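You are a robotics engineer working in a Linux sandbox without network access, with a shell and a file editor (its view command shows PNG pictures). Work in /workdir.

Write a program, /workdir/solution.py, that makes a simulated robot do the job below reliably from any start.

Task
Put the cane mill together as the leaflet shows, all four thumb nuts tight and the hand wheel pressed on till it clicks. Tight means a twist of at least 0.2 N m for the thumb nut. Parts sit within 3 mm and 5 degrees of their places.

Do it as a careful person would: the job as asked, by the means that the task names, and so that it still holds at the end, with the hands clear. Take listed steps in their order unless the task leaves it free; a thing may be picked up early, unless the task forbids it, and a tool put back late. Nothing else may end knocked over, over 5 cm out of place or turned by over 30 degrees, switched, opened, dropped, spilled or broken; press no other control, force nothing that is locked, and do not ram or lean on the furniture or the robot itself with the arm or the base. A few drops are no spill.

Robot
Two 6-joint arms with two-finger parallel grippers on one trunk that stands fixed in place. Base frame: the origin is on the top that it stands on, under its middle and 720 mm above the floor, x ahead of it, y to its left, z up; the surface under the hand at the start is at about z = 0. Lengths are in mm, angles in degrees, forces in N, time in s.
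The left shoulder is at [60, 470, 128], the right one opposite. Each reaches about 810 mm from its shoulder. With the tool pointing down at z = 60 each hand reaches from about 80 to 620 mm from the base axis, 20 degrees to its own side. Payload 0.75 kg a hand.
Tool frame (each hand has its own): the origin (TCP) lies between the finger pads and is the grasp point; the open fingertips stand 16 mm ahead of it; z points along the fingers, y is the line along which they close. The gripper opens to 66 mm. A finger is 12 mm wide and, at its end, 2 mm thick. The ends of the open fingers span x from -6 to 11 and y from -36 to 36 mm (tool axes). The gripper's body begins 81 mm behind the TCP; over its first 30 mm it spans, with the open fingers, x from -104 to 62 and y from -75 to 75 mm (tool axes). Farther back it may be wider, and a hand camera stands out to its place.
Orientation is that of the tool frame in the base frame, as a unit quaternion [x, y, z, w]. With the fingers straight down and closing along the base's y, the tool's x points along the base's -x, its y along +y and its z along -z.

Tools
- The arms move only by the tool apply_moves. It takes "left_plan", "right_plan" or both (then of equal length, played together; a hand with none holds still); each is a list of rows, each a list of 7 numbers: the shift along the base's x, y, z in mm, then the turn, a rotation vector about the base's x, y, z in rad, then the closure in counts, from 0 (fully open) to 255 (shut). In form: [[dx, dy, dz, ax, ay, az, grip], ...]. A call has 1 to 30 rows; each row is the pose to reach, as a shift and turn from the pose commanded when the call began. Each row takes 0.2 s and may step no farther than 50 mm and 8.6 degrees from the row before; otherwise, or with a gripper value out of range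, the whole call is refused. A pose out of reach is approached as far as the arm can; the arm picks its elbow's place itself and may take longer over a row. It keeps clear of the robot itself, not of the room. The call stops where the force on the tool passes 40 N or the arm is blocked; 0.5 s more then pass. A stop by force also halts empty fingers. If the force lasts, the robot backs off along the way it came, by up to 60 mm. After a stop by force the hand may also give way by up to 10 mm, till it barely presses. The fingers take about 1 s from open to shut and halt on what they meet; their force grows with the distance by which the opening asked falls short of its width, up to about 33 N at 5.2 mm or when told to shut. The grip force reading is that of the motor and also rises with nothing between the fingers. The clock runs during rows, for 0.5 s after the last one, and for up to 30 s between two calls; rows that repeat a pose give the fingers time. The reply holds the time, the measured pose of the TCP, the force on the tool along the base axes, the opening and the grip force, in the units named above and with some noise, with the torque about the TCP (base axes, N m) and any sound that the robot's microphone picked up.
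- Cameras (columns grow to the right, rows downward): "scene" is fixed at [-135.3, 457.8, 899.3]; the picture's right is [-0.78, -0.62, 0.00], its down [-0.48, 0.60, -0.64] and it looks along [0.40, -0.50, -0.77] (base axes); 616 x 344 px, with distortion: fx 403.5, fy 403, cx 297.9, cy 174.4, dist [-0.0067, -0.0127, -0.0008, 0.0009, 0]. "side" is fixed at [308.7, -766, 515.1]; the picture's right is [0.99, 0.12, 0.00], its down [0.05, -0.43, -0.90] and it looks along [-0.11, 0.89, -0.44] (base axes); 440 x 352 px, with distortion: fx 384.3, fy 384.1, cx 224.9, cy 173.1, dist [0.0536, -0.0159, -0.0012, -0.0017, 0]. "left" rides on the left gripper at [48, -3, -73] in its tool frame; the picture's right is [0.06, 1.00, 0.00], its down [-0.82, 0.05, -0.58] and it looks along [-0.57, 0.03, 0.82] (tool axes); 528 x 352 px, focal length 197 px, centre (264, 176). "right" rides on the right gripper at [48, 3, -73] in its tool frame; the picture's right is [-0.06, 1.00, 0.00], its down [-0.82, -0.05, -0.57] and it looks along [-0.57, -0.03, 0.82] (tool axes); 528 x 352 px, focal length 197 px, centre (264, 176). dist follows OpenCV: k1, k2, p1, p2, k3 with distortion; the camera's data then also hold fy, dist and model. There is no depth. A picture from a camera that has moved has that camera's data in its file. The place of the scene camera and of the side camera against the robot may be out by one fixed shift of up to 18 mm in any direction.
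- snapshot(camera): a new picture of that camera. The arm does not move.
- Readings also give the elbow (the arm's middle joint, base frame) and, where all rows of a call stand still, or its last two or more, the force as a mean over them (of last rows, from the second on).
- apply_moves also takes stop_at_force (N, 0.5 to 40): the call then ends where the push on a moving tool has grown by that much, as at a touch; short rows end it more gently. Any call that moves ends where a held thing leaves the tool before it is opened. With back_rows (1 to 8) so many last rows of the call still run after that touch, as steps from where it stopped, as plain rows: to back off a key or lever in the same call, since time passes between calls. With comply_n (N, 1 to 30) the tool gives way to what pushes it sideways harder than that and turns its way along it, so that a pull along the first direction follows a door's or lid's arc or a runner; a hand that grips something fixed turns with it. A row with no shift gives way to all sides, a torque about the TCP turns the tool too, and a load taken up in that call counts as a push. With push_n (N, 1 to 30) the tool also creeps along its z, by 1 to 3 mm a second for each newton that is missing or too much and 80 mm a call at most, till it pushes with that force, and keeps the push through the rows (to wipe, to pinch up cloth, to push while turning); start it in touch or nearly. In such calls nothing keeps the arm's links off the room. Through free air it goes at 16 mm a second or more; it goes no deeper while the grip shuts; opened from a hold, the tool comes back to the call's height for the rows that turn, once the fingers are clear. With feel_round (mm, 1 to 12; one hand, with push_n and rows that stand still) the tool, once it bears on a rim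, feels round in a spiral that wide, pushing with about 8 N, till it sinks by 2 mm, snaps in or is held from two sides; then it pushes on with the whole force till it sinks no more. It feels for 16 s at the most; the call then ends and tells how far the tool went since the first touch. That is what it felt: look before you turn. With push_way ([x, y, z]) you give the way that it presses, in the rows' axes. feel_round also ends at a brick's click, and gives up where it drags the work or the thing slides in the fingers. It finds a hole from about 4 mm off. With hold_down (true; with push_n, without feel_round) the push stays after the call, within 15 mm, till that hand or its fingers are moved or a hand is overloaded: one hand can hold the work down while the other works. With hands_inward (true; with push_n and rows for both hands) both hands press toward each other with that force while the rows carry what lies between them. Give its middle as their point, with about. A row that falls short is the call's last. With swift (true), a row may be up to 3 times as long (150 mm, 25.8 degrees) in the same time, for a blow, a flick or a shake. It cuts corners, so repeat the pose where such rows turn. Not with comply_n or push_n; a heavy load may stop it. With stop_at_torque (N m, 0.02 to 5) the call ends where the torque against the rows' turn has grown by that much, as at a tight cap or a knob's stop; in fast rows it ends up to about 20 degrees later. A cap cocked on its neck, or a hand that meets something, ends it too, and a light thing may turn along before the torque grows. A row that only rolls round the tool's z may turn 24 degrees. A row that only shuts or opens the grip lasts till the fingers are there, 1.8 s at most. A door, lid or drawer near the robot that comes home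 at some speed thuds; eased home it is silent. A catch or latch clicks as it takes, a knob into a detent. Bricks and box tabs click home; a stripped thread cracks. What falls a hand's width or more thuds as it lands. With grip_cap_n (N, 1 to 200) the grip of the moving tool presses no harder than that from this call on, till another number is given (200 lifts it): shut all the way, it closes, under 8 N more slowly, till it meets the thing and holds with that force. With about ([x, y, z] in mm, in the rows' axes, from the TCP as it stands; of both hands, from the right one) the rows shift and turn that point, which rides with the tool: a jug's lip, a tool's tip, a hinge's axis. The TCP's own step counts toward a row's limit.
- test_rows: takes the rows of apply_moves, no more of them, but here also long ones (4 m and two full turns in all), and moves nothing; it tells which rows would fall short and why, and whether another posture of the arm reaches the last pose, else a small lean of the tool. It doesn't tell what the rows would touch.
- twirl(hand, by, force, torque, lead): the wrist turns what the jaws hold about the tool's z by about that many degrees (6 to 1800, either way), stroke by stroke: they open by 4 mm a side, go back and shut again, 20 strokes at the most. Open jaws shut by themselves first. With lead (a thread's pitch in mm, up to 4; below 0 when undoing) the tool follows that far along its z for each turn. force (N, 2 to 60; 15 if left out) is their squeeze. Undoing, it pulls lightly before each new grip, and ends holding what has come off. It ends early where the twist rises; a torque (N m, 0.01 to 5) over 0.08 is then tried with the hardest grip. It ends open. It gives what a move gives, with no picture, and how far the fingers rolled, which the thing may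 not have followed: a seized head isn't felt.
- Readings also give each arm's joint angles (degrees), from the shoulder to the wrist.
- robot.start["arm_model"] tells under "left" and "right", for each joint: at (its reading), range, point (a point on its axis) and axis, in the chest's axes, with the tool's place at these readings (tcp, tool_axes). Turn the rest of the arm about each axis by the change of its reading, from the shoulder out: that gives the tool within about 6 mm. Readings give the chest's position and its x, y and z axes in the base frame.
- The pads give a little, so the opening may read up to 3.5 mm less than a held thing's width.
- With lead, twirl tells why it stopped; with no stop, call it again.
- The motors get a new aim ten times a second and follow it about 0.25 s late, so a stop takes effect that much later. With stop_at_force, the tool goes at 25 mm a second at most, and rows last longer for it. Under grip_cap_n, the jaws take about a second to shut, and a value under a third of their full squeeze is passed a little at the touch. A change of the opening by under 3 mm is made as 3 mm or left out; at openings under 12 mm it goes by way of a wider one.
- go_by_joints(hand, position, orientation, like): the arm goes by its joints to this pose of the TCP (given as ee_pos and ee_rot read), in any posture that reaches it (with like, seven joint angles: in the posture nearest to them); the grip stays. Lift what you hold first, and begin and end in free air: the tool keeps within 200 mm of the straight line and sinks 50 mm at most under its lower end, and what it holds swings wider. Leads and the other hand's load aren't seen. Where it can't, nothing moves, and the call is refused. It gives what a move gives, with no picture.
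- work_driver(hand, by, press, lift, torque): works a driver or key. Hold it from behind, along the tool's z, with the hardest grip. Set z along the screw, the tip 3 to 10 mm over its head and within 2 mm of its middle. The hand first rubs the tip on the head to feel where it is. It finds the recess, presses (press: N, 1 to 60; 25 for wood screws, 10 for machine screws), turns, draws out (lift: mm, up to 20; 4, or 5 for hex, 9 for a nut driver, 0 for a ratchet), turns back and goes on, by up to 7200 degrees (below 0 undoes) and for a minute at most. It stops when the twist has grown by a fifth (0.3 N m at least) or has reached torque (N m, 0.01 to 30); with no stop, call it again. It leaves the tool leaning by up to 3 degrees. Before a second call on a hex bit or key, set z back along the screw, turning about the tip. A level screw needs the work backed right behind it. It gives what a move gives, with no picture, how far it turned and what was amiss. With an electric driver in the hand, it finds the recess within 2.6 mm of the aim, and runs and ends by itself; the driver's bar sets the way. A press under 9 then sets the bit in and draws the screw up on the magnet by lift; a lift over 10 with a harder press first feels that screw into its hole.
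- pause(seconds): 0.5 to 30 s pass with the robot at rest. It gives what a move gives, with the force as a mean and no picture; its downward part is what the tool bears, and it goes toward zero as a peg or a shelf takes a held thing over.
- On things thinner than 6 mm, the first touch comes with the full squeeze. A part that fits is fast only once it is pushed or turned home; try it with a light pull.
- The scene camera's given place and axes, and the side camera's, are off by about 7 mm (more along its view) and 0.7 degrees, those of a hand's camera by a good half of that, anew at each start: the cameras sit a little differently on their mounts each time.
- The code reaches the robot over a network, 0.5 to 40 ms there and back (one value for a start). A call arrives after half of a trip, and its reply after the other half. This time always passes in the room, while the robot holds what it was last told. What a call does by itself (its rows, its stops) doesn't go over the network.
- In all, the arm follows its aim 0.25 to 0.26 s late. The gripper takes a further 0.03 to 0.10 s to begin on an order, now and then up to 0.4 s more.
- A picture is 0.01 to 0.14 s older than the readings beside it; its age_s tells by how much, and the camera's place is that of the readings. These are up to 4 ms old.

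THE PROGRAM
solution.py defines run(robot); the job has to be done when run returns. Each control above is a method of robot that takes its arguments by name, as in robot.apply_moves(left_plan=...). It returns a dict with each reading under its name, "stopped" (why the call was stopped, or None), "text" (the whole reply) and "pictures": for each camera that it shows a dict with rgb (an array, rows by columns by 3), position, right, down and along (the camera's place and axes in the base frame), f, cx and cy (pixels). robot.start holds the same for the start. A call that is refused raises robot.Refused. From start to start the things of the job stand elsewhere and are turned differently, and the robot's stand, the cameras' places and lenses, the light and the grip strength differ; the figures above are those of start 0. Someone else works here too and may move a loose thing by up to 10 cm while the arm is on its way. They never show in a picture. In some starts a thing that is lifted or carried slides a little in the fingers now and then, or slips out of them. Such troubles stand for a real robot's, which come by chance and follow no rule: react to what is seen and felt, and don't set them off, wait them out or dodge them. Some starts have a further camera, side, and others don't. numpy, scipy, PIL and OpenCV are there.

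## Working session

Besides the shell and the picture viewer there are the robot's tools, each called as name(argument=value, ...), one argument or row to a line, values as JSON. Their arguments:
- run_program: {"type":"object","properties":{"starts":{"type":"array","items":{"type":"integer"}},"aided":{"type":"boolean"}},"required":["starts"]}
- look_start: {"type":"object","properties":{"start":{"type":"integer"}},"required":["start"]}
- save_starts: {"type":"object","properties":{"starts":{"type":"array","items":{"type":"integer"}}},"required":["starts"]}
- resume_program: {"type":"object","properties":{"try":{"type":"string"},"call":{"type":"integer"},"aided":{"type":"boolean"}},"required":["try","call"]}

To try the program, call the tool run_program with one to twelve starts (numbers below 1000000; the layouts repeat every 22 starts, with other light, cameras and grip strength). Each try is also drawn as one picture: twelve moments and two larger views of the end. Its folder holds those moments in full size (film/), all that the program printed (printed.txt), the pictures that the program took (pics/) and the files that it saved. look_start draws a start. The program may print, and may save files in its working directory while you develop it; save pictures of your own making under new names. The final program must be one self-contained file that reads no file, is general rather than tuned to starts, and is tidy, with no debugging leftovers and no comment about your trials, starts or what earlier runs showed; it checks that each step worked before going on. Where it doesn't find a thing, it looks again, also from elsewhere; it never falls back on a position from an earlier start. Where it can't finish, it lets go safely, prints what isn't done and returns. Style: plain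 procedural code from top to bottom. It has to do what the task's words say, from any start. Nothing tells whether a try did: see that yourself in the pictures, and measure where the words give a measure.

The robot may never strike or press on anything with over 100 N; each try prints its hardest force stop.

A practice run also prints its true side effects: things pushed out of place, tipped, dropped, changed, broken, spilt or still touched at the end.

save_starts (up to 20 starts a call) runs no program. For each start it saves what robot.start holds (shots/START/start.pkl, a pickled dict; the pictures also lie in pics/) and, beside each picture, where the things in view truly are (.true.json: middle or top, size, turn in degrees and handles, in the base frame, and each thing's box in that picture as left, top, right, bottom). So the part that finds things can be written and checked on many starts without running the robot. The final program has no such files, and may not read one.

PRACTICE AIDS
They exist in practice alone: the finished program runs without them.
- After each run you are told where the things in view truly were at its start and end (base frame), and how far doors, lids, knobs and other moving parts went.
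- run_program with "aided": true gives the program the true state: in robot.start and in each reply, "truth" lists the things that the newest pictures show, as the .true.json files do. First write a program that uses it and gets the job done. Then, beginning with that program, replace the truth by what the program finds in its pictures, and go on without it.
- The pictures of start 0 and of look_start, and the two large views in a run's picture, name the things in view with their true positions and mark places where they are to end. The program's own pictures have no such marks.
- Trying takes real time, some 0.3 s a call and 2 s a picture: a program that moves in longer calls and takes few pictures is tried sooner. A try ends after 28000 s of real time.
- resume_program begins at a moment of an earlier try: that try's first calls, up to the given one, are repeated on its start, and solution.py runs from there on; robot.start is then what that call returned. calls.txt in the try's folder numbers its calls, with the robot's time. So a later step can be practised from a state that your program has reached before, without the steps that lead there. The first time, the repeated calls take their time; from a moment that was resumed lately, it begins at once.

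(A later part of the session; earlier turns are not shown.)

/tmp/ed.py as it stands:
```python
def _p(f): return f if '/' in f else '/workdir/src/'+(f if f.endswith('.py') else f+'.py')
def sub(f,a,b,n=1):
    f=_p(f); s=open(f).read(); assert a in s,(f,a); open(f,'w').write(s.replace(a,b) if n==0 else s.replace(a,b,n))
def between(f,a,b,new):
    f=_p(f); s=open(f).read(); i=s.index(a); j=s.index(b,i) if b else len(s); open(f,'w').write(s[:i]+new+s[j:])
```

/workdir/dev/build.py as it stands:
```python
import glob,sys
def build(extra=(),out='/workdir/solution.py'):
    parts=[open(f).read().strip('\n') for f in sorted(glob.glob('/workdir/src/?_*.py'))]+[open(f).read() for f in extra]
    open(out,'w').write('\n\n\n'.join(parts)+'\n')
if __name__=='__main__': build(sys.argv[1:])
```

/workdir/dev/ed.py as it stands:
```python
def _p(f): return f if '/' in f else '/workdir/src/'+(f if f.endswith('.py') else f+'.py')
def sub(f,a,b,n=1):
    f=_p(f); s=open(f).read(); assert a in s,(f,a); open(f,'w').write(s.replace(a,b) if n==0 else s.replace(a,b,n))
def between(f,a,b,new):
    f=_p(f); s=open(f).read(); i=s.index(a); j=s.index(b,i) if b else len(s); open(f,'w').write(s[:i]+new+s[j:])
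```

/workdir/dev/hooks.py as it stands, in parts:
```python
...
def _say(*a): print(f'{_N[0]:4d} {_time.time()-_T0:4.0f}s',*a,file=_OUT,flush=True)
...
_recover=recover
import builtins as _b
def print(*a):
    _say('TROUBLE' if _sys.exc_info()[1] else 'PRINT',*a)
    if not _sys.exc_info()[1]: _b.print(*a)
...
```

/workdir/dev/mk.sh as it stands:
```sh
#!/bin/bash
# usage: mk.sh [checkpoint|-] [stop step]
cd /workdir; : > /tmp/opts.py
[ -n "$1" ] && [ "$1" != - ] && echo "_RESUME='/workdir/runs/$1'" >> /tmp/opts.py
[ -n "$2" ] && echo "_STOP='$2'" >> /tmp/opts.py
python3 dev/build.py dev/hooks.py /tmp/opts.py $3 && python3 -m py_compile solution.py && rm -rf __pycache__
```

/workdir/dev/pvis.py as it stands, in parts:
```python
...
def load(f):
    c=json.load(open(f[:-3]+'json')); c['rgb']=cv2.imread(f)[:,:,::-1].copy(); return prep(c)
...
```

run_program(
  starts=[1,3,4,5,6,7,9,10],
)

```text
start 1: the program crashed; ended at 1 s after 1 calls; force stops 0; side effects: none; picture: runs/033_start1/film.png
truly, at the start (base frame, mm): cane mill frame middle [254.0, -5.0, 93.0], turned -88.0 degrees; short roller middle [92.0, 217.0, 35.0], turned 2.0 degrees; long roller middle [166.0, 218.0, 35.0], turned 2.0 degrees; juice pan middle [279.0, 156.0, 24.0], turned -88.0 degrees; nylon block middle [279.0, 286.0, 33.0], turned -88.0 degrees; brass saddle middle [289.0, -156.0, 24.0], turned -88.0 degrees; nylon block middle [281.0, 231.0, 33.0], turned -88.0 degrees; brass saddle middle [154.0, -160.0, 24.0], turned -88.0 degrees; mill cover middle [295.0, -259.0, 23.0], turned -88.0 degrees; thumb nut middle [109.0, 80.0, 20.0], turned -88.0 degrees; thumb nut middle [111.0, 20.0, 20.0], turned -88.0 degrees; thumb nut middle [113.0, -39.0, 20.0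], turned -88.0 degrees; thumb nut middle [115.0, -99.0, 20.0], turned -88.0 degrees; hand wheel middle [152.0, -265.0, 41.0], turned -88.0 degrees; cane mill leaflet middle [502.0, -3.0, 333.0], turned -93.0 degrees; cane mill board middle [209.0, -6.0, 12.0], turned -88.0 degrees
truly, at the end (base frame, mm): cane mill frame middle [254.0, -5.0, 93.0], turned -88.0 degrees; short roller middle [92.0, 217.0, 35.0], turned 2.0 degrees; long roller middle [166.0, 218.0, 35.0], turned 2.0 degrees; juice pan middle [279.0, 156.0, 24.0], turned -88.0 degrees; nylon block middle [279.0, 286.0, 33.0], turned -88.0 degrees; brass saddle middle [289.0, -156.0, 24.0], turned -88.0 degrees; nylon block middle [281.0, 231.0, 33.0], turned -88.0 degrees; brass saddle middle [154.0, -160.0, 24.0], turned -88.0 degrees; mill cover middle [295.0, -259.0, 23.0], turned -88.0 degrees; thumb nut middle [109.0, 80.0, 20.0], turned -88.0 degrees; thumb nut middle [111.0, 20.0, 20.0], turned -88.0 degrees; thumb nut middle [113.0, -39.0, 20.0], turned -88.0 degrees; thumb nut middle [115.0, -99.0, 20.0], turned -88.0 degrees; hand wheel middle [152.0, -265.0, 41.0], turned -88.0 degrees; cane mill leaflet middle [502.0, -3.0, 333.0], turned -93.0 degrees; cane mill board middle [209.0, -6.0, 12.0], turned -88.0 degrees
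, in glide
    follow(arm, joints_at(arm, [nudge(start, share * gap(start, goal)) for share in shares]), **options)
    ~~~~~~^^^^^^^^^^^^^^^^^^^^^^^^^^^^^^^^^^^^^^^^^^^^^^^^^^^^^^^^^^^^^^^^^^^^^^^^^^^^^^^^^^^^^^^^^^^^^^
  File "solution.py", line 924, in follow
    if call("apply_moves", **{arm.hand + "_plan": rows}, **options)["stopped"]:
       ~~~~^^^^^^^^^^^^^^^^^^^^^^^^^^^^^^^^^^^^^^^^^^^^^^^^^^^^^^^^
  File "solution.py", line 1681, in call
    _cur[0]=(name,kw); return _call(name,**kw)
                              ~~~~~^^^^^^^^^^^
  File "solution.py", line 893, in call
    take_readings(reply)
    ~~~~~~~~~~~~~^^^^^^^
  File "solution.py", line 1678, in take_readings
    _say('   ',name[:5] if name!='apply_moves' else '',h[0],len(rows),np.array(rows[-1][:3],float),'F',np.round(r[h+'_wrist_force']).astype(int),'w',a.opening,' '.join(f'{k[:7]}={v}' for k,v in opts.items()),_held() or where(a)[:3,3],'!' if (st and 'grew' not in st) or notes else '',st,' | '.join(notes))
    ~~~~^^^^^^^^^^^^^^^^^^^^^^^^^^^^^^^^^^^^^^^^^^^^^^^^^^^^^^^^^^^^^^^^^^^^^^^^^^^^^^^^^^^^^^^^^^^^^^^^^^^^^^^^^^^^^^^^^^^^^^^^^^^^^^^^^^^^^^^^^^^^^^^^^^^^^^^^^^^^^^^^^^^^^^^^^^^^^^^^^^^^^^^^^^^^^^^^^^^^^^^^^^^^^^^^^^^^^^^^^^^^^^^^^^^^^^^^^^^^^^^^^^^^^^^^^^^^^^^^^^^^^^^^^^^^^^^^^^^^^^^^^^^^^^^^^^^^^^^^^
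  File "solution.py", line 1654, in _say
    def _say(*a): print(f'{_N[0]:4d} {_time.time()-_T0:4.0f}s',*a,file=_OUT,flush=True)
                  ~~~~~^^^^^^^^^^^^^^^^^^^^^^^^^^^^^^^^^^^^^^^^^^^^^^^^^^^^^^^^^^^^^^^^
TypeError: print() got an unexpected keyword argument 'file'

During handling of the above exception, another exception occurred:

Traceback (most recent call last):
  File "solution.py", line 1735, in run
    import traceback; e=_sys.exc_info(); _say('ERROR',repr(e[1]),[f'{f.name}:{f.lineno}' for f in traceback.extract_tb(e[2]) if f.name!='g'])
                                         ~~~~^^^^^^^^^^^^^^^^^^^^^^^^^^^^^^^^^^^^^^^^^^^^^^^^^^^^^^^^^^^^^^^^^^^^^^^^^^^^^^^^^^^^^^^^^^^^^^^^
  File "solution.py", line 1654, in _say
    def _say(*a): print(f'{_N[0]:4d} {_time.time()-_T0:4.0f}s',*a,file=_OUT,flush=True)
                  ~~~~~^^^^^^^^^^^^^^^^^^^^^^^^^^^^^^^^^^^^^^^^^^^^^^^^^^^^^^^^^^^^^^^^
TypeError: print() got an unexpected keyword argument 'file'

start 3: the program crashed; ended at 1 s after 1 calls; force stops 0; side effects: none; picture: runs/033_start3/film.png
truly, at the start (base frame, mm): cane mill frame middle [260.0, 9.0, 93.0], turned -86.0 degrees; short roller middle [91.0, 225.0, 35.0], turned 4.0 degrees; long roller middle [165.0, 228.0, 35.0], turned 4.0 degrees; juice pan middle [279.0, 170.0, 24.0], turned -86.0 degrees; nylon block middle [275.0, 300.0, 33.0], turned -86.0 degrees; brass saddle middle [300.0, -141.0, 24.0], turned -86.0 degrees; nylon block middle [279.0, 246.0, 33.0], turned -86.0 degrees; brass saddle middle [165.0, -150.0, 24.0], turned -86.0 degrees; mill cover middle [310.0, -244.0, 23.0], turned -86.0 degrees; thumb nut middle [112.0, 89.0, 20.0], turned -86.0 degrees; thumb nut middle [116.0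, 29.0, 20.0], turned -86.0 degrees; thumb nut middle [120.0, -31.0, 20.0], turned -86.0 degrees; thumb nut middle [124.0, -91.0, 20.0], turned -86.0 degrees; hand wheel middle [167.0, -255.0, 41.0], turned -86.0 degrees; cane mill leaflet middle [511.0, 37.0, 333.0], turned -90.0 degrees; cane mill board middle [215.0, 6.0, 12.0], turned -86.0 degrees
truly, at the end (base frame, mm): cane mill frame middle [260.0, 9.0, 93.0], turned -86.0 degrees; short roller middle [91.0, 225.0, 35.0], turned 4.0 degrees; long roller middle [165.0, 228.0, 35.0], turned 4.0 degrees; juice pan middle [279.0, 170.0, 24.0], turned -86.0 degrees; nylon block middle [275.0, 300.0, 33.0], turned -86.0 degrees; brass saddle middle [300.0, -141.0, 24.0], turned -86.0 degrees; nylon block middle [279.0, 246.0, 33.0], turned -86.0 degrees; brass saddle middle [165.0, -150.0, 24.0], turned -86.0 degrees; mill cover middle [310.0, -244.0, 23.0], turned -86.0 degrees; thumb nut middle [112.0, 89.0, 20.0], turned -86.0 degrees; thumb nut middle [116.0, 29.0, 20.0], turned -86.0 degrees; thumb nut middle [120.0, -31.0, 20.0], turned -86.0 degrees; thumb nut middle [124.0, -91.0, 20.0], turned -86.0 degrees; hand wheel middle [167.0, -255.0, 41.0], turned -86.0 degrees; cane mill leaflet middle [511.0, 37.0, 333.0], turned -90.0 degrees; cane mill board middle [215.0, 6.0, 12.0], turned -86.0 degrees
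, in glide
    follow(arm, joints_at(arm, [nudge(start, share * gap(start, goal)) for share in shares]), **options)
    ~~~~~~^^^^^^^^^^^^^^^^^^^^^^^^^^^^^^^^^^^^^^^^^^^^^^^^^^^^^^^^^^^^^^^^^^^^^^^^^^^^^^^^^^^^^^^^^^^^^^
  File "solution.py", line 924, in follow
    if call("apply_moves", **{arm.hand + "_plan": rows}, **options)["stopped"]:
       ~~~~^^^^^^^^^^^^^^^^^^^^^^^^^^^^^^^^^^^^^^^^^^^^^^^^^^^^^^^^
  File "solution.py", line 1681, in call
    _cur[0]=(name,kw); return _call(name,**kw)
                              ~~~~~^^^^^^^^^^^
  File "solution.py", line 893, in call
    take_readings(reply)
    ~~~~~~~~~~~~~^^^^^^^
  File "solution.py", line 1678, in take_readings
    _say('   ',name[:5] if name!='apply_moves' else '',h[0],len(rows),np.array(rows[-1][:3],float),'F',np.round(r[h+'_wrist_force']).astype(int),'w',a.opening,' '.join(f'{k[:7]}={v}' for k,v in opts.items()),_held() or where(a)[:3,3],'!' if (st and 'grew' not in st) or notes else '',st,' | '.join(notes))
    ~~~~^^^^^^^^^^^^^^^^^^^^^^^^^^^^^^^^^^^^^^^^^^^^^^^^^^^^^^^^^^^^^^^^^^^^^^^^^^^^^^^^^^^^^^^^^^^^^^^^^^^^^^^^^^^^^^^^^^^^^^^^^^^^^^^^^^^^^^^^^^^^^^^^^^^^^^^^^^^^^^^^^^^^^^^^^^^^^^^^^^^^^^^^^^^^^^^^^^^^^^^^^^^^^^^^^^^^^^^^^^^^^^^^^^^^^^^^^^^^^^^^^^^^^^^^^^^^^^^^^^^^^^^^^^^^^^^^^^^^^^^^^^^^^^^^^^^^^^^^^
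  File "solution.py", line 1654, in _say
    def _say(*a): print(f'{_N[0]:4d} {_time.time()-_T0:4.0f}s',*a,file=_OUT,flush=True)
                  ~~~~~^^^^^^^^^^^^^^^^^^^^^^^^^^^^^^^^^^^^^^^^^^^^^^^^^^^^^^^^^^^^^^^^
TypeError: print() got an unexpected keyword argument 'file'

During handling of the above exception, another exception occurred:

Traceback (most recent call last):
  File "solution.py", line 1735, in run
    import traceback; e=_sys.exc_info(); _say('ERROR',repr(e[1]),[f'{f.name}:{f.lineno}' for f in traceback.extract_tb(e[2]) if f.name!='g'])
                                         ~~~~^^^^^^^^^^^^^^^^^^^^^^^^^^^^^^^^^^^^^^^^^^^^^^^^^^^^^^^^^^^^^^^^^^^^^^^^^^^^^^^^^^^^^^^^^^^^^^^^
  File "solution.py", line 1654, in _say
    def _say(*a): print(f'{_N[0]:4d} {_time.time()-_T0:4.0f}s',*a,file=_OUT,flush=True)
                  ~~~~~^^^^^^^^^^^^^^^^^^^^^^^^^^^^^^^^^^^^^^^^^^^^^^^^^^^^^^^^^^^^^^^^
TypeError: print() got an unexpected keyword argument 'file'

start 4: the program crashed; ended at 1 s after 1 calls; force stops 0; side effects: none; picture: runs/033_start4/film.png
truly, at the start (base frame, mm): cane mill frame middle [259.0, -30.0, 93.0], turned -89.0 degrees; short roller middle [100.0, 194.0, 35.0], turned 1.0 degrees; long roller middle [174.0, 194.0, 35.0], turned 1.0 degrees; juice pan middle [285.0, 130.0, 24.0], turned -89.0 degrees; nylon block middle [288.0, 261.0, 33.0], turned -89.0 degrees; brass saddle middle [292.0, -181.0, 24.0], turned -89.0 degrees; nylon block middle [289.0, 206.0, 33.0], turned -89.0 degrees; brass saddle middle [157.0, -184.0, 24.0], turned -89.0 degrees; mill cover middle [297.0, -284.0, 23.0], turned -89.0 degrees; thumb nut middle [115.0, 57.0, 20.0], turned -89.0 degrees; thumb nut middle [116.0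, -3.0, 20.0], turned -89.0 degrees; thumb nut middle [118.0, -63.0, 20.0], turned -89.0 degrees; thumb nut middle [119.0, -123.0, 20.0], turned -89.0 degrees; hand wheel middle [154.0, -289.0, 41.0], turned -89.0 degrees; cane mill leaflet middle [496.0, 18.0, 333.0], turned -90.0 degrees; cane mill board middle [214.0, -31.0, 12.0], turned -89.0 degrees
truly, at the end (base frame, mm): cane mill frame middle [259.0, -30.0, 93.0], turned -89.0 degrees; short roller middle [100.0, 194.0, 35.0], turned 1.0 degrees; long roller middle [174.0, 194.0, 35.0], turned 1.0 degrees; juice pan middle [285.0, 130.0, 24.0], turned -89.0 degrees; nylon block middle [288.0, 261.0, 33.0], turned -89.0 degrees; brass saddle middle [292.0, -181.0, 24.0], turned -89.0 degrees; nylon block middle [289.0, 206.0, 33.0], turned -89.0 degrees; brass saddle middle [157.0, -184.0, 24.0], turned -89.0 degrees; mill cover middle [297.0, -284.0, 23.0], turned -89.0 degrees; thumb nut middle [115.0, 57.0, 20.0], turned -89.0 degrees; thumb nut middle [116.0, -3.0, 20.0], turned -89.0 degrees; thumb nut middle [118.0, -63.0, 20.0], turned -89.0 degrees; thumb nut middle [119.0, -123.0, 20.0], turned -89.0 degrees; hand wheel middle [154.0, -289.0, 41.0], turned -89.0 degrees; cane mill leaflet middle [496.0, 18.0, 333.0], turned -90.0 degrees; cane mill board middle [214.0, -31.0, 12.0], turned -89.0 degrees
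, in glide
    follow(arm, joints_at(arm, [nudge(start, share * gap(start, goal)) for share in shares]), **options)
    ~~~~~~^^^^^^^^^^^^^^^^^^^^^^^^^^^^^^^^^^^^^^^^^^^^^^^^^^^^^^^^^^^^^^^^^^^^^^^^^^^^^^^^^^^^^^^^^^^^^^
  File "solution.py", line 924, in follow
    if call("apply_moves", **{arm.hand + "_plan": rows}, **options)["stopped"]:
       ~~~~^^^^^^^^^^^^^^^^^^^^^^^^^^^^^^^^^^^^^^^^^^^^^^^^^^^^^^^^
  File "solution.py", line 1681, in call
    _cur[0]=(name,kw); return _call(name,**kw)
                              ~~~~~^^^^^^^^^^^
  File "solution.py", line 893, in call
    take_readings(reply)
    ~~~~~~~~~~~~~^^^^^^^
  File "solution.py", line 1678, in take_readings
    _say('   ',name[:5] if name!='apply_moves' else '',h[0],len(rows),np.array(rows[-1][:3],float),'F',np.round(r[h+'_wrist_force']).astype(int),'w',a.opening,' '.join(f'{k[:7]}={v}' for k,v in opts.items()),_held() or where(a)[:3,3],'!' if (st and 'grew' not in st) or notes else '',st,' | '.join(notes))
    ~~~~^^^^^^^^^^^^^^^^^^^^^^^^^^^^^^^^^^^^^^^^^^^^^^^^^^^^^^^^^^^^^^^^^^^^^^^^^^^^^^^^^^^^^^^^^^^^^^^^^^^^^^^^^^^^^^^^^^^^^^^^^^^^^^^^^^^^^^^^^^^^^^^^^^^^^^^^^^^^^^^^^^^^^^^^^^^^^^^^^^^^^^^^^^^^^^^^^^^^^^^^^^^^^^^^^^^^^^^^^^^^^^^^^^^^^^^^^^^^^^^^^^^^^^^^^^^^^^^^^^^^^^^^^^^^^^^^^^^^^^^^^^^^^^^^^^^^^^^^^
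  File "solution.py", line 1654, in _say
    def _say(*a): print(f'{_N[0]:4d} {_time.time()-_T0:4.0f}s',*a,file=_OUT,flush=True)
                  ~~~~~^^^^^^^^^^^^^^^^^^^^^^^^^^^^^^^^^^^^^^^^^^^^^^^^^^^^^^^^^^^^^^^^
TypeError: print() got an unexpected keyword argument 'file'

During handling of the above exception, another exception occurred:

Traceback (most recent call last):
  File "solution.py", line 1735, in run
    import traceback; e=_sys.exc_info(); _say('ERROR',repr(e[1]),[f'{f.name}:{f.lineno}' for f in traceback.extract_tb(e[2]) if f.name!='g'])
                                         ~~~~^^^^^^^^^^^^^^^^^^^^^^^^^^^^^^^^^^^^^^^^^^^^^^^^^^^^^^^^^^^^^^^^^^^^^^^^^^^^^^^^^^^^^^^^^^^^^^^^
  File "solution.py", line 1654, in _say
    def _say(*a): print(f'{_N[0]:4d} {_time.time()-_T0:4.0f}s',*a,file=_OUT,flush=True)
                  ~~~~~^^^^^^^^^^^^^^^^^^^^^^^^^^^^^^^^^^^^^^^^^^^^^^^^^^^^^^^^^^^^^^^^
TypeError: print() got an unexpected keyword argument 'file'

start 5: the program crashed; ended at 1 s after 1 calls; force stops 0; side effects: none; picture: runs/033_start5/film.png
truly, at the start (base frame, mm): cane mill frame middle [255.0, 32.0, 93.0], turned -89.0 degrees; short roller middle [98.0, 257.0, 35.0], turned 1.0 degrees; long roller middle [172.0, 256.0, 35.0], turned 1.0 degrees; juice pan middle [283.0, 192.0, 24.0], turned -89.0 degrees; nylon block middle [286.0, 322.0, 33.0], turned -89.0 degrees; brass saddle middle [287.0, -120.0, 24.0], turned -89.0 degrees; nylon block middle [287.0, 267.0, 33.0], turned -89.0 degrees; brass saddle middle [152.0, -121.0, 24.0], turned -89.0 degrees; mill cover middle [292.0, -223.0, 23.0], turned -89.0 degrees; thumb nut middle [112.0, 120.0, 20.0], turned -89.0 degrees; thumb nut middle [113.0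, 60.0, 20.0], turned -89.0 degrees; thumb nut middle [114.0, 0.0, 20.0], turned -89.0 degrees; thumb nut middle [115.0, -60.0, 20.0], turned -89.0 degrees; hand wheel middle [149.0, -226.0, 41.0], turned -89.0 degrees; cane mill leaflet middle [500.0, 12.0, 333.0], turned -88.0 degrees; cane mill board middle [210.0, 31.0, 12.0], turned -89.0 degrees
truly, at the end (base frame, mm): cane mill frame middle [255.0, 32.0, 93.0], turned -89.0 degrees; short roller middle [98.0, 257.0, 35.0], turned 1.0 degrees; long roller middle [172.0, 256.0, 35.0], turned 1.0 degrees; juice pan middle [283.0, 192.0, 24.0], turned -89.0 degrees; nylon block middle [286.0, 322.0, 33.0], turned -89.0 degrees; brass saddle middle [287.0, -120.0, 24.0], turned -89.0 degrees; nylon block middle [287.0, 267.0, 33.0], turned -89.0 degrees; brass saddle middle [152.0, -121.0, 24.0], turned -89.0 degrees; mill cover middle [292.0, -223.0, 23.0], turned -89.0 degrees; thumb nut middle [112.0, 120.0, 20.0], turned -89.0 degrees; thumb nut middle [113.0, 60.0, 20.0], turned -89.0 degrees; thumb nut middle [114.0, 0.0, 20.0], turned -89.0 degrees; thumb nut middle [115.0, -60.0, 20.0], turned -89.0 degrees; hand wheel middle [149.0, -226.0, 41.0], turned -89.0 degrees; cane mill leaflet middle [500.0, 12.0, 333.0], turned -88.0 degrees; cane mill board middle [210.0, 31.0, 12.0], turned -89.0 degrees
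, in glide
    follow(arm, joints_at(arm, [nudge(start, share * gap(start, goal)) for share in shares]), **options)
    ~~~~~~^^^^^^^^^^^^^^^^^^^^^^^^^^^^^^^^^^^^^^^^^^^^^^^^^^^^^^^^^^^^^^^^^^^^^^^^^^^^^^^^^^^^^^^^^^^^^^
  File "solution.py", line 924, in follow
    if call("apply_moves", **{arm.hand + "_plan": rows}, **options)["stopped"]:
       ~~~~^^^^^^^^^^^^^^^^^^^^^^^^^^^^^^^^^^^^^^^^^^^^^^^^^^^^^^^^
  File "solution.py", line 1681, in call
    _cur[0]=(name,kw); return _call(name,**kw)
                              ~~~~~^^^^^^^^^^^
  File "solution.py", line 893, in call
    take_readings(reply)
    ~~~~~~~~~~~~~^^^^^^^
  File "solution.py", line 1678, in take_readings
    _say('   ',name[:5] if name!='apply_moves' else '',h[0],len(rows),np.array(rows[-1][:3],float),'F',np.round(r[h+'_wrist_force']).astype(int),'w',a.opening,' '.join(f'{k[:7]}={v}' for k,v in opts.items()),_held() or where(a)[:3,3],'!' if (st and 'grew' not in st) or notes else '',st,' | '.join(notes))
    ~~~~^^^^^^^^^^^^^^^^^^^^^^^^^^^^^^^^^^^^^^^^^^^^^^^^^^^^^^^^^^^^^^^^^^^^^^^^^^^^^^^^^^^^^^^^^^^^^^^^^^^^^^^^^^^^^^^^^^^^^^^^^^^^^^^^^^^^^^^^^^^^^^^^^^^^^^^^^^^^^^^^^^^^^^^^^^^^^^^^^^^^^^^^^^^^^^^^^^^^^^^^^^^^^^^^^^^^^^^^^^^^^^^^^^^^^^^^^^^^^^^^^^^^^^^^^^^^^^^^^^^^^^^^^^^^^^^^^^^^^^^^^^^^^^^^^^^^^^^^^
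  File "solution.py", line 1654, in _say
    def _say(*a): print(f'{_N[0]:4d} {_time.time()-_T0:4.0f}s',*a,file=_OUT,flush=True)
                  ~~~~~^^^^^^^^^^^^^^^^^^^^^^^^^^^^^^^^^^^^^^^^^^^^^^^^^^^^^^^^^^^^^^^^
TypeError: print() got an unexpected keyword argument 'file'

During handling of the above exception, another exception occurred:

Traceback (most recent call last):
  File "solution.py", line 1735, in run
    import traceback; e=_sys.exc_info(); _say('ERROR',repr(e[1]),[f'{f.name}:{f.lineno}' for f in traceback.extract_tb(e[2]) if f.name!='g'])
                                         ~~~~^^^^^^^^^^^^^^^^^^^^^^^^^^^^^^^^^^^^^^^^^^^^^^^^^^^^^^^^^^^^^^^^^^^^^^^^^^^^^^^^^^^^^^^^^^^^^^^^
  File "solution.py", line 1654, in _say
    def _say(*a): print(f'{_N[0]:4d} {_time.time()-_T0:4.0f}s',*a,file=_OUT,flush=True)
                  ~~~~~^^^^^^^^^^^^^^^^^^^^^^^^^^^^^^^^^^^^^^^^^^^^^^^^^^^^^^^^^^^^^^^^
TypeError: print() got an unexpected keyword argument 'file'

start 6: the program crashed; ended at 2 s after 1 calls; force stops 0; side effects: none; picture: runs/033_start6/film.png
truly, at the start (base frame, mm): cane mill frame middle [259.0, 11.0, 93.0], turned -89.0 degrees; short roller middle [101.0, 236.0, 35.0], turned 1.0 degrees; long roller middle [175.0, 236.0, 35.0], turned 1.0 degrees; juice pan middle [286.0, 172.0, 24.0], turned -89.0 degrees; nylon block middle [289.0, 302.0, 33.0], turned -89.0 degrees; brass saddle middle [291.0, -140.0, 24.0], turned -89.0 degrees; nylon block middle [290.0, 247.0, 33.0], turned -89.0 degrees; brass saddle middle [156.0, -142.0, 24.0], turned -89.0 degrees; mill cover middle [295.0, -243.0, 23.0], turned -89.0 degrees; thumb nut middle [115.0, 99.0, 20.0], turned -89.0 degrees; thumb nut middle [116.0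, 39.0, 20.0], turned -89.0 degrees; thumb nut middle [117.0, -21.0, 20.0], turned -89.0 degrees; thumb nut middle [118.0, -81.0, 20.0], turned -89.0 degrees; hand wheel middle [152.0, -247.0, 41.0], turned -89.0 degrees; cane mill leaflet middle [501.0, 20.0, 333.0], turned -93.0 degrees; cane mill board middle [214.0, 11.0, 12.0], turned -89.0 degrees
truly, at the end (base frame, mm): cane mill frame middle [259.0, 11.0, 93.0], turned -89.0 degrees; short roller middle [101.0, 236.0, 35.0], turned 1.0 degrees; long roller middle [175.0, 236.0, 35.0], turned 1.0 degrees; juice pan middle [286.0, 172.0, 24.0], turned -89.0 degrees; nylon block middle [289.0, 302.0, 33.0], turned -89.0 degrees; brass saddle middle [291.0, -140.0, 24.0], turned -89.0 degrees; nylon block middle [290.0, 247.0, 33.0], turned -89.0 degrees; brass saddle middle [156.0, -142.0, 24.0], turned -89.0 degrees; mill cover middle [295.0, -243.0, 23.0], turned -89.0 degrees; thumb nut middle [115.0, 99.0, 20.0], turned -89.0 degrees; thumb nut middle [116.0, 39.0, 20.0], turned -89.0 degrees; thumb nut middle [117.0, -21.0, 20.0], turned -89.0 degrees; thumb nut middle [118.0, -81.0, 20.0], turned -89.0 degrees; hand wheel middle [152.0, -247.0, 41.0], turned -89.0 degrees; cane mill leaflet middle [501.0, 20.0, 333.0], turned -93.0 degrees; cane mill board middle [214.0, 11.0, 12.0], turned -89.0 degrees
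, in glide
    follow(arm, joints_at(arm, [nudge(start, share * gap(start, goal)) for share in shares]), **options)
    ~~~~~~^^^^^^^^^^^^^^^^^^^^^^^^^^^^^^^^^^^^^^^^^^^^^^^^^^^^^^^^^^^^^^^^^^^^^^^^^^^^^^^^^^^^^^^^^^^^^^
  File "solution.py", line 924, in follow
    if call("apply_moves", **{arm.hand + "_plan": rows}, **options)["stopped"]:
       ~~~~^^^^^^^^^^^^^^^^^^^^^^^^^^^^^^^^^^^^^^^^^^^^^^^^^^^^^^^^
  File "solution.py", line 1681, in call
    _cur[0]=(name,kw); return _call(name,**kw)
                              ~~~~~^^^^^^^^^^^
  File "solution.py", line 893, in call
    take_readings(reply)
    ~~~~~~~~~~~~~^^^^^^^
  File "solution.py", line 1678, in take_readings
    _say('   ',name[:5] if name!='apply_moves' else '',h[0],len(rows),np.array(rows[-1][:3],float),'F',np.round(r[h+'_wrist_force']).astype(int),'w',a.opening,' '.join(f'{k[:7]}={v}' for k,v in opts.items()),_held() or where(a)[:3,3],'!' if (st and 'grew' not in st) or notes else '',st,' | '.join(notes))
    ~~~~^^^^^^^^^^^^^^^^^^^^^^^^^^^^^^^^^^^^^^^^^^^^^^^^^^^^^^^^^^^^^^^^^^^^^^^^^^^^^^^^^^^^^^^^^^^^^^^^^^^^^^^^^^^^^^^^^^^^^^^^^^^^^^^^^^^^^^^^^^^^^^^^^^^^^^^^^^^^^^^^^^^^^^^^^^^^^^^^^^^^^^^^^^^^^^^^^^^^^^^^^^^^^^^^^^^^^^^^^^^^^^^^^^^^^^^^^^^^^^^^^^^^^^^^^^^^^^^^^^^^^^^^^^^^^^^^^^^^^^^^^^^^^^^^^^^^^^^^^
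  File "solution.py", line 1654, in _say
    def _say(*a): print(f'{_N[0]:4d} {_time.time()-_T0:4.0f}s',*a,file=_OUT,flush=True)
                  ~~~~~^^^^^^^^^^^^^^^^^^^^^^^^^^^^^^^^^^^^^^^^^^^^^^^^^^^^^^^^^^^^^^^^
TypeError: print() got an unexpected keyword argument 'file'

During handling of the above exception, another exception occurred:

Traceback (most recent call last):
  File "solution.py", line 1735, in run
    import traceback; e=_sys.exc_info(); _say('ERROR',repr(e[1]),[f'{f.name}:{f.lineno}' for f in traceback.extract_tb(e[2]) if f.name!='g'])
                                         ~~~~^^^^^^^^^^^^^^^^^^^^^^^^^^^^^^^^^^^^^^^^^^^^^^^^^^^^^^^^^^^^^^^^^^^^^^^^^^^^^^^^^^^^^^^^^^^^^^^^
  File "solution.py", line 1654, in _say
    def _say(*a): print(f'{_N[0]:4d} {_time.time()-_T0:4.0f}s',*a,file=_OUT,flush=True)
                  ~~~~~^^^^^^^^^^^^^^^^^^^^^^^^^^^^^^^^^^^^^^^^^^^^^^^^^^^^^^^^^^^^^^^^
TypeError: print() got an unexpected keyword argument 'file'

start 7: the program crashed; ended at 1 s after 1 calls; force stops 0; side effects: none; picture: runs/033_start7/film.png
truly, at the start (base frame, mm): cane mill frame middle [267.0, -31.0, 93.0], turned -90.0 degrees; short roller middle [111.0, 195.0, 35.0], turned 0.0 degrees; long roller middle [185.0, 194.0, 35.0], turned 0.0 degrees; juice pan middle [296.0, 129.0, 24.0], turned -90.0 degrees; nylon block middle [300.0, 259.0, 33.0], turned -90.0 degrees; brass saddle middle [298.0, -183.0, 24.0], turned -90.0 degrees; nylon block middle [301.0, 204.0, 33.0], turned -90.0 degrees; brass saddle middle [163.0, -184.0, 24.0], turned -90.0 degrees; mill cover middle [301.0, -286.0, 23.0], turned -90.0 degrees; thumb nut middle [124.0, 58.0, 20.0], turned -90.0 degrees; thumb nut middle [125.0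, -2.0, 20.0], turned -90.0 degrees; thumb nut middle [125.0, -62.0, 20.0], turned -90.0 degrees; thumb nut middle [125.0, -122.0, 20.0], turned -90.0 degrees; hand wheel middle [158.0, -289.0, 41.0], turned -90.0 degrees; cane mill leaflet middle [499.0, 24.0, 333.0], turned -87.0 degrees; cane mill board middle [222.0, -32.0, 12.0], turned -90.0 degrees
truly, at the end (base frame, mm): cane mill frame middle [267.0, -31.0, 93.0], turned -90.0 degrees; short roller middle [111.0, 195.0, 35.0], turned 0.0 degrees; long roller middle [185.0, 194.0, 35.0], turned 0.0 degrees; juice pan middle [296.0, 129.0, 24.0], turned -90.0 degrees; nylon block middle [300.0, 259.0, 33.0], turned -90.0 degrees; brass saddle middle [298.0, -183.0, 24.0], turned -90.0 degrees; nylon block middle [301.0, 204.0, 33.0], turned -90.0 degrees; brass saddle middle [163.0, -184.0, 24.0], turned -90.0 degrees; mill cover middle [301.0, -286.0, 23.0], turned -90.0 degrees; thumb nut middle [124.0, 58.0, 20.0], turned -90.0 degrees; thumb nut middle [125.0, -2.0, 20.0], turned -90.0 degrees; thumb nut middle [125.0, -62.0, 20.0], turned -90.0 degrees; thumb nut middle [125.0, -122.0, 20.0], turned -90.0 degrees; hand wheel middle [158.0, -289.0, 41.0], turned -90.0 degrees; cane mill leaflet middle [499.0, 24.0, 333.0], turned -87.0 degrees; cane mill board middle [222.0, -32.0, 12.0], turned -90.0 degrees
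, in glide
    follow(arm, joints_at(arm, [nudge(start, share * gap(start, goal)) for share in shares]), **options)
    ~~~~~~^^^^^^^^^^^^^^^^^^^^^^^^^^^^^^^^^^^^^^^^^^^^^^^^^^^^^^^^^^^^^^^^^^^^^^^^^^^^^^^^^^^^^^^^^^^^^^
  File "solution.py", line 924, in follow
    if call("apply_moves", **{arm.hand + "_plan": rows}, **options)["stopped"]:
       ~~~~^^^^^^^^^^^^^^^^^^^^^^^^^^^^^^^^^^^^^^^^^^^^^^^^^^^^^^^^
  File "solution.py", line 1681, in call
    _cur[0]=(name,kw); return _call(name,**kw)
                              ~~~~~^^^^^^^^^^^
  File "solution.py", line 893, in call
    take_readings(reply)
    ~~~~~~~~~~~~~^^^^^^^
  File "solution.py", line 1678, in take_readings
    _say('   ',name[:5] if name!='apply_moves' else '',h[0],len(rows),np.array(rows[-1][:3],float),'F',np.round(r[h+'_wrist_force']).astype(int),'w',a.opening,' '.join(f'{k[:7]}={v}' for k,v in opts.items()),_held() or where(a)[:3,3],'!' if (st and 'grew' not in st) or notes else '',st,' | '.join(notes))
    ~~~~^^^^^^^^^^^^^^^^^^^^^^^^^^^^^^^^^^^^^^^^^^^^^^^^^^^^^^^^^^^^^^^^^^^^^^^^^^^^^^^^^^^^^^^^^^^^^^^^^^^^^^^^^^^^^^^^^^^^^^^^^^^^^^^^^^^^^^^^^^^^^^^^^^^^^^^^^^^^^^^^^^^^^^^^^^^^^^^^^^^^^^^^^^^^^^^^^^^^^^^^^^^^^^^^^^^^^^^^^^^^^^^^^^^^^^^^^^^^^^^^^^^^^^^^^^^^^^^^^^^^^^^^^^^^^^^^^^^^^^^^^^^^^^^^^^^^^^^^^
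  File "solution.py", line 1654, in _say
    def _say(*a): print(f'{_N[0]:4d} {_time.time()-_T0:4.0f}s',*a,file=_OUT,flush=True)
                  ~~~~~^^^^^^^^^^^^^^^^^^^^^^^^^^^^^^^^^^^^^^^^^^^^^^^^^^^^^^^^^^^^^^^^
TypeError: print() got an unexpected keyword argument 'file'

During handling of the above exception, another exception occurred:

Traceback (most recent call last):
  File "solution.py", line 1735, in run
    import traceback; e=_sys.exc_info(); _say('ERROR',repr(e[1]),[f'{f.name}:{f.lineno}' for f in traceback.extract_tb(e[2]) if f.name!='g'])
                                         ~~~~^^^^^^^^^^^^^^^^^^^^^^^^^^^^^^^^^^^^^^^^^^^^^^^^^^^^^^^^^^^^^^^^^^^^^^^^^^^^^^^^^^^^^^^^^^^^^^^^
  File "solution.py", line 1654, in _say
    def _say(*a): print(f'{_N[0]:4d} {_time.time()-_T0:4.0f}s',*a,file=_OUT,flush=True)
                  ~~~~~^^^^^^^^^^^^^^^^^^^^^^^^^^^^^^^^^^^^^^^^^^^^^^^^^^^^^^^^^^^^^^^^
TypeError: print() got an unexpected keyword argument 'file'

start 9: the program crashed; ended at 1 s after 1 calls; force stops 0; side effects: none; picture: runs/033_start9/film.png
truly, at the start (base frame, mm): cane mill frame middle [262.0, -13.0, 93.0], turned -86.0 degrees; short roller middle [93.0, 203.0, 35.0], turned 4.0 degrees; long roller middle [167.0, 206.0, 35.0], turned 4.0 degrees; juice pan middle [282.0, 148.0, 24.0], turned -86.0 degrees; nylon block middle [278.0, 278.0, 33.0], turned -86.0 degrees; brass saddle middle [302.0, -163.0, 24.0], turned -86.0 degrees; nylon block middle [282.0, 224.0, 33.0], turned -86.0 degrees; brass saddle middle [168.0, -172.0, 24.0], turned -86.0 degrees; mill cover middle [312.0, -266.0, 23.0], turned -86.0 degrees; thumb nut middle [115.0, 67.0, 20.0], turned -86.0 degrees; thumb nut middle [119.0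, 7.0, 20.0], turned -86.0 degrees; thumb nut middle [123.0, -53.0, 20.0], turned -86.0 degrees; thumb nut middle [127.0, -113.0, 20.0], turned -86.0 degrees; hand wheel middle [170.0, -277.0, 41.0], turned -86.0 degrees; cane mill leaflet middle [492.0, 31.0, 333.0], turned -91.0 degrees; cane mill board middle [217.0, -16.0, 12.0], turned -86.0 degrees
truly, at the end (base frame, mm): cane mill frame middle [262.0, -13.0, 93.0], turned -86.0 degrees; short roller middle [93.0, 203.0, 35.0], turned 4.0 degrees; long roller middle [167.0, 206.0, 35.0], turned 4.0 degrees; juice pan middle [282.0, 148.0, 24.0], turned -86.0 degrees; nylon block middle [278.0, 278.0, 33.0], turned -86.0 degrees; brass saddle middle [302.0, -163.0, 24.0], turned -86.0 degrees; nylon block middle [282.0, 224.0, 33.0], turned -86.0 degrees; brass saddle middle [168.0, -172.0, 24.0], turned -86.0 degrees; mill cover middle [312.0, -266.0, 23.0], turned -86.0 degrees; thumb nut middle [115.0, 67.0, 20.0], turned -86.0 degrees; thumb nut middle [119.0, 7.0, 20.0], turned -86.0 degrees; thumb nut middle [123.0, -53.0, 20.0], turned -86.0 degrees; thumb nut middle [127.0, -113.0, 20.0], turned -86.0 degrees; hand wheel middle [170.0, -277.0, 41.0], turned -86.0 degrees; cane mill leaflet middle [492.0, 31.0, 333.0], turned -91.0 degrees; cane mill board middle [217.0, -16.0, 12.0], turned -86.0 degrees
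, in glide
    follow(arm, joints_at(arm, [nudge(start, share * gap(start, goal)) for share in shares]), **options)
    ~~~~~~^^^^^^^^^^^^^^^^^^^^^^^^^^^^^^^^^^^^^^^^^^^^^^^^^^^^^^^^^^^^^^^^^^^^^^^^^^^^^^^^^^^^^^^^^^^^^^
  File "solution.py", line 924, in follow
    if call("apply_moves", **{arm.hand + "_plan": rows}, **options)["stopped"]:
       ~~~~^^^^^^^^^^^^^^^^^^^^^^^^^^^^^^^^^^^^^^^^^^^^^^^^^^^^^^^^
  File "solution.py", line 1681, in call
    _cur[0]=(name,kw); return _call(name,**kw)
                              ~~~~~^^^^^^^^^^^
  File "solution.py", line 893, in call
    take_readings(reply)
    ~~~~~~~~~~~~~^^^^^^^
  File "solution.py", line 1678, in take_readings
    _say('   ',name[:5] if name!='apply_moves' else '',h[0],len(rows),np.array(rows[-1][:3],float),'F',np.round(r[h+'_wrist_force']).astype(int),'w',a.opening,' '.join(f'{k[:7]}={v}' for k,v in opts.items()),_held() or where(a)[:3,3],'!' if (st and 'grew' not in st) or notes else '',st,' | '.join(notes))
    ~~~~^^^^^^^^^^^^^^^^^^^^^^^^^^^^^^^^^^^^^^^^^^^^^^^^^^^^^^^^^^^^^^^^^^^^^^^^^^^^^^^^^^^^^^^^^^^^^^^^^^^^^^^^^^^^^^^^^^^^^^^^^^^^^^^^^^^^^^^^^^^^^^^^^^^^^^^^^^^^^^^^^^^^^^^^^^^^^^^^^^^^^^^^^^^^^^^^^^^^^^^^^^^^^^^^^^^^^^^^^^^^^^^^^^^^^^^^^^^^^^^^^^^^^^^^^^^^^^^^^^^^^^^^^^^^^^^^^^^^^^^^^^^^^^^^^^^^^^^^^
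  File "solution.py", line 1654, in _say
    def _say(*a): print(f'{_N[0]:4d} {_time.time()-_T0:4.0f}s',*a,file=_OUT,flush=True)
                  ~~~~~^^^^^^^^^^^^^^^^^^^^^^^^^^^^^^^^^^^^^^^^^^^^^^^^^^^^^^^^^^^^^^^^
TypeError: print() got an unexpected keyword argument 'file'

During handling of the above exception, another exception occurred:

Traceback (most recent call last):
  File "solution.py", line 1735, in run
    import traceback; e=_sys.exc_info(); _say('ERROR',repr(e[1]),[f'{f.name}:{f.lineno}' for f in traceback.extract_tb(e[2]) if f.name!='g'])
                                         ~~~~^^^^^^^^^^^^^^^^^^^^^^^^^^^^^^^^^^^^^^^^^^^^^^^^^^^^^^^^^^^^^^^^^^^^^^^^^^^^^^^^^^^^^^^^^^^^^^^^
  File "solution.py", line 1654, in _say
    def _say(*a): print(f'{_N[0]:4d} {_time.time()-_T0:4.0f}s',*a,file=_OUT,flush=True)
                  ~~~~~^^^^^^^^^^^^^^^^^^^^^^^^^^^^^^^^^^^^^^^^^^^^^^^^^^^^^^^^^^^^^^^^
TypeError: print() got an unexpected keyword argument 'file'

start 10: the program crashed; ended at 1 s after 1 calls; force stops 0; side effects: none; picture: runs/033_start10/film.png
truly, at the start (base frame, mm): cane mill frame middle [268.0, 28.0, 93.0], turned -88.0 degrees; short roller middle [104.0, 249.0, 35.0], turned 2.0 degrees; long roller middle [178.0, 250.0, 35.0], turned 2.0 degrees; juice pan middle [291.0, 190.0, 24.0], turned -88.0 degrees; nylon block middle [291.0, 320.0, 33.0], turned -88.0 degrees; brass saddle middle [304.0, -122.0, 24.0], turned -88.0 degrees; nylon block middle [293.0, 265.0, 33.0], turned -88.0 degrees; brass saddle middle [169.0, -128.0, 24.0], turned -88.0 degrees; mill cover middle [311.0, -225.0, 23.0], turned -88.0 degrees; thumb nut middle [122.0, 112.0, 20.0], turned -88.0 degrees; thumb nut middle [125.0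, 52.0, 20.0], turned -88.0 degrees; thumb nut middle [127.0, -8.0, 20.0], turned -88.0 degrees; thumb nut middle [130.0, -67.0, 20.0], turned -88.0 degrees; hand wheel middle [168.0, -232.0, 41.0], turned -88.0 degrees; cane mill leaflet middle [510.0, 16.0, 333.0], turned -89.0 degrees; cane mill board middle [223.0, 27.0, 12.0], turned -88.0 degrees
truly, at the end (base frame, mm): cane mill frame middle [268.0, 28.0, 93.0], turned -88.0 degrees; short roller middle [104.0, 249.0, 35.0], turned 2.0 degrees; long roller middle [178.0, 250.0, 35.0], turned 2.0 degrees; juice pan middle [291.0, 190.0, 24.0], turned -88.0 degrees; nylon block middle [291.0, 320.0, 33.0], turned -88.0 degrees; brass saddle middle [304.0, -122.0, 24.0], turned -88.0 degrees; nylon block middle [293.0, 265.0, 33.0], turned -88.0 degrees; brass saddle middle [169.0, -128.0, 24.0], turned -88.0 degrees; mill cover middle [311.0, -225.0, 23.0], turned -88.0 degrees; thumb nut middle [122.0, 112.0, 20.0], turned -88.0 degrees; thumb nut middle [125.0, 52.0, 20.0], turned -88.0 degrees; thumb nut middle [127.0, -8.0, 20.0], turned -88.0 degrees; thumb nut middle [130.0, -67.0, 20.0], turned -88.0 degrees; hand wheel middle [168.0, -232.0, 41.0], turned -88.0 degrees; cane mill leaflet middle [510.0, 16.0, 333.0], turned -89.0 degrees; cane mill board middle [223.0, 27.0, 12.0], turned -88.0 degrees
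, in glide
    follow(arm, joints_at(arm, [nudge(start, share * gap(start, goal)) for share in shares]), **options)
    ~~~~~~^^^^^^^^^^^^^^^^^^^^^^^^^^^^^^^^^^^^^^^^^^^^^^^^^^^^^^^^^^^^^^^^^^^^^^^^^^^^^^^^^^^^^^^^^^^^^^
  File "solution.py", line 924, in follow
    if call("apply_moves", **{arm.hand + "_plan": rows}, **options)["stopped"]:
       ~~~~^^^^^^^^^^^^^^^^^^^^^^^^^^^^^^^^^^^^^^^^^^^^^^^^^^^^^^^^
  File "solution.py", line 1681, in call
    _cur[0]=(name,kw); return _call(name,**kw)
                              ~~~~~^^^^^^^^^^^
  File "solution.py", line 893, in call
    take_readings(reply)
    ~~~~~~~~~~~~~^^^^^^^
  File "solution.py", line 1678, in take_readings
    _say('   ',name[:5] if name!='apply_moves' else '',h[0],len(rows),np.array(rows[-1][:3],float),'F',np.round(r[h+'_wrist_force']).astype(int),'w',a.opening,' '.join(f'{k[:7]}={v}' for k,v in opts.items()),_held() or where(a)[:3,3],'!' if (st and 'grew' not in st) or notes else '',st,' | '.join(notes))
    ~~~~^^^^^^^^^^^^^^^^^^^^^^^^^^^^^^^^^^^^^^^^^^^^^^^^^^^^^^^^^^^^^^^^^^^^^^^^^^^^^^^^^^^^^^^^^^^^^^^^^^^^^^^^^^^^^^^^^^^^^^^^^^^^^^^^^^^^^^^^^^^^^^^^^^^^^^^^^^^^^^^^^^^^^^^^^^^^^^^^^^^^^^^^^^^^^^^^^^^^^^^^^^^^^^^^^^^^^^^^^^^^^^^^^^^^^^^^^^^^^^^^^^^^^^^^^^^^^^^^^^^^^^^^^^^^^^^^^^^^^^^^^^^^^^^^^^^^^^^^^
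  File "solution.py", line 1654, in _say
    def _say(*a): print(f'{_N[0]:4d} {_time.time()-_T0:4.0f}s',*a,file=_OUT,flush=True)
                  ~~~~~^^^^^^^^^^^^^^^^^^^^^^^^^^^^^^^^^^^^^^^^^^^^^^^^^^^^^^^^^^^^^^^^
TypeError: print() got an unexpected keyword argument 'file'

During handling of the above exception, another exception occurred:

Traceback (most recent call last):
  File "solution.py", line 1735, in run
    import traceback; e=_sys.exc_info(); _say('ERROR',repr(e[1]),[f'{f.name}:{f.lineno}' for f in traceback.extract_tb(e[2]) if f.name!='g'])
                                         ~~~~^^^^^^^^^^^^^^^^^^^^^^^^^^^^^^^^^^^^^^^^^^^^^^^^^^^^^^^^^^^^^^^^^^^^^^^^^^^^^^^^^^^^^^^^^^^^^^^^
  File "solution.py", line 1654, in _say
    def _say(*a): print(f'{_N[0]:4d} {_time.time()-_T0:4.0f}s',*a,file=_OUT,flush=True)
                  ~~~~~^^^^^^^^^^^^^^^^^^^^^^^^^^^^^^^^^^^^^^^^^^^^^^^^^^^^^^^^^^^^^^^^
TypeError: print() got an unexpected keyword argument 'file'
```

```bash
cd /workdir/dev; python3 - <<'E'
from ed import *
sub('/workdir/dev/hooks.py',"def _say(*a): print(","import builtins as _b\ndef _say(*a): _b.print(")
sub('/workdir/dev/hooks.py',"import builtins as _b\ndef print","def print")
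E
ls ../shots | head -3; cat > smoke.py <<'E'
# runs solution.py against an ideal robot until the second snapshot; checks names too
import pickle,runpy,os,copy,numpy as np,ast,builtins,tempfile
from scipy.spatial.transform import Rotation as R
src=open('/workdir/solution.py').read(); tree=ast.parse(src)
defined=set(dir(builtins))
for n in ast.walk(tree):
    if isinstance(n,(ast.FunctionDef,ast.ClassDef)): defined.add(n.name)
    elif isinstance(n,ast.arg): defined.add(n.arg)
    elif isinstance(n,ast.Name) and isinstance(n.ctx,ast.Store): defined.add(n.id)
    elif isinstance(n,ast.alias): defined.add((n.asname or n.name).split('.')[0])
    elif isinstance(n,ast.ExceptHandler) and n.name: defined.add(n.name)
print('undefined:',{n.id for n in ast.walk(tree) if isinstance(n,ast.Name) and n.id not in defined}-{'_RESUME'})
os.chdir(tempfile.mkdtemp())
class Robot:
    class Refused(Exception): pass
    start=pickle.load(open('/workdir/shots/1/start.pkl','rb')); now=dict(start,text='',stopped=None); shots=0
    def apply_moves(s,**k):
        s.now=dict(s.now)
        for h in('left','right'):
            if h+'_plan' in k:
                r=np.array(k[h+'_plan'][-1],float); s.now[h+'_ee_pos']=np.array(s.now[h+'_ee_pos'])+r[:3]
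                s.now[h+'_ee_rot']=(R.from_rotvec(r[3:6])*R.from_quat(s.now[h+'_ee_rot'])).as_quat()
        return s.now
    def go_by_joints(s,**k): return s.now
    def snapshot(s,camera):
        s.shots+=1
        if s.shots>1: raise SystemExit
        return s.start
try: runpy.run_path('/workdir/solution.py')['run'](Robot())
except SystemExit: pass
print('smoke ok',[l.strip()[:200] for l in open('trace.txt') if 'ERROR' in l] if os.path.exists('trace.txt') else '')
E
echo '[ "$1" == - ] && python3 dev/smoke.py 2>&1 | tail -4' >> mk.sh; cd ..; dev/mk.sh -
```

```text
0
1
10
undefined: set()
smoke ok []
```

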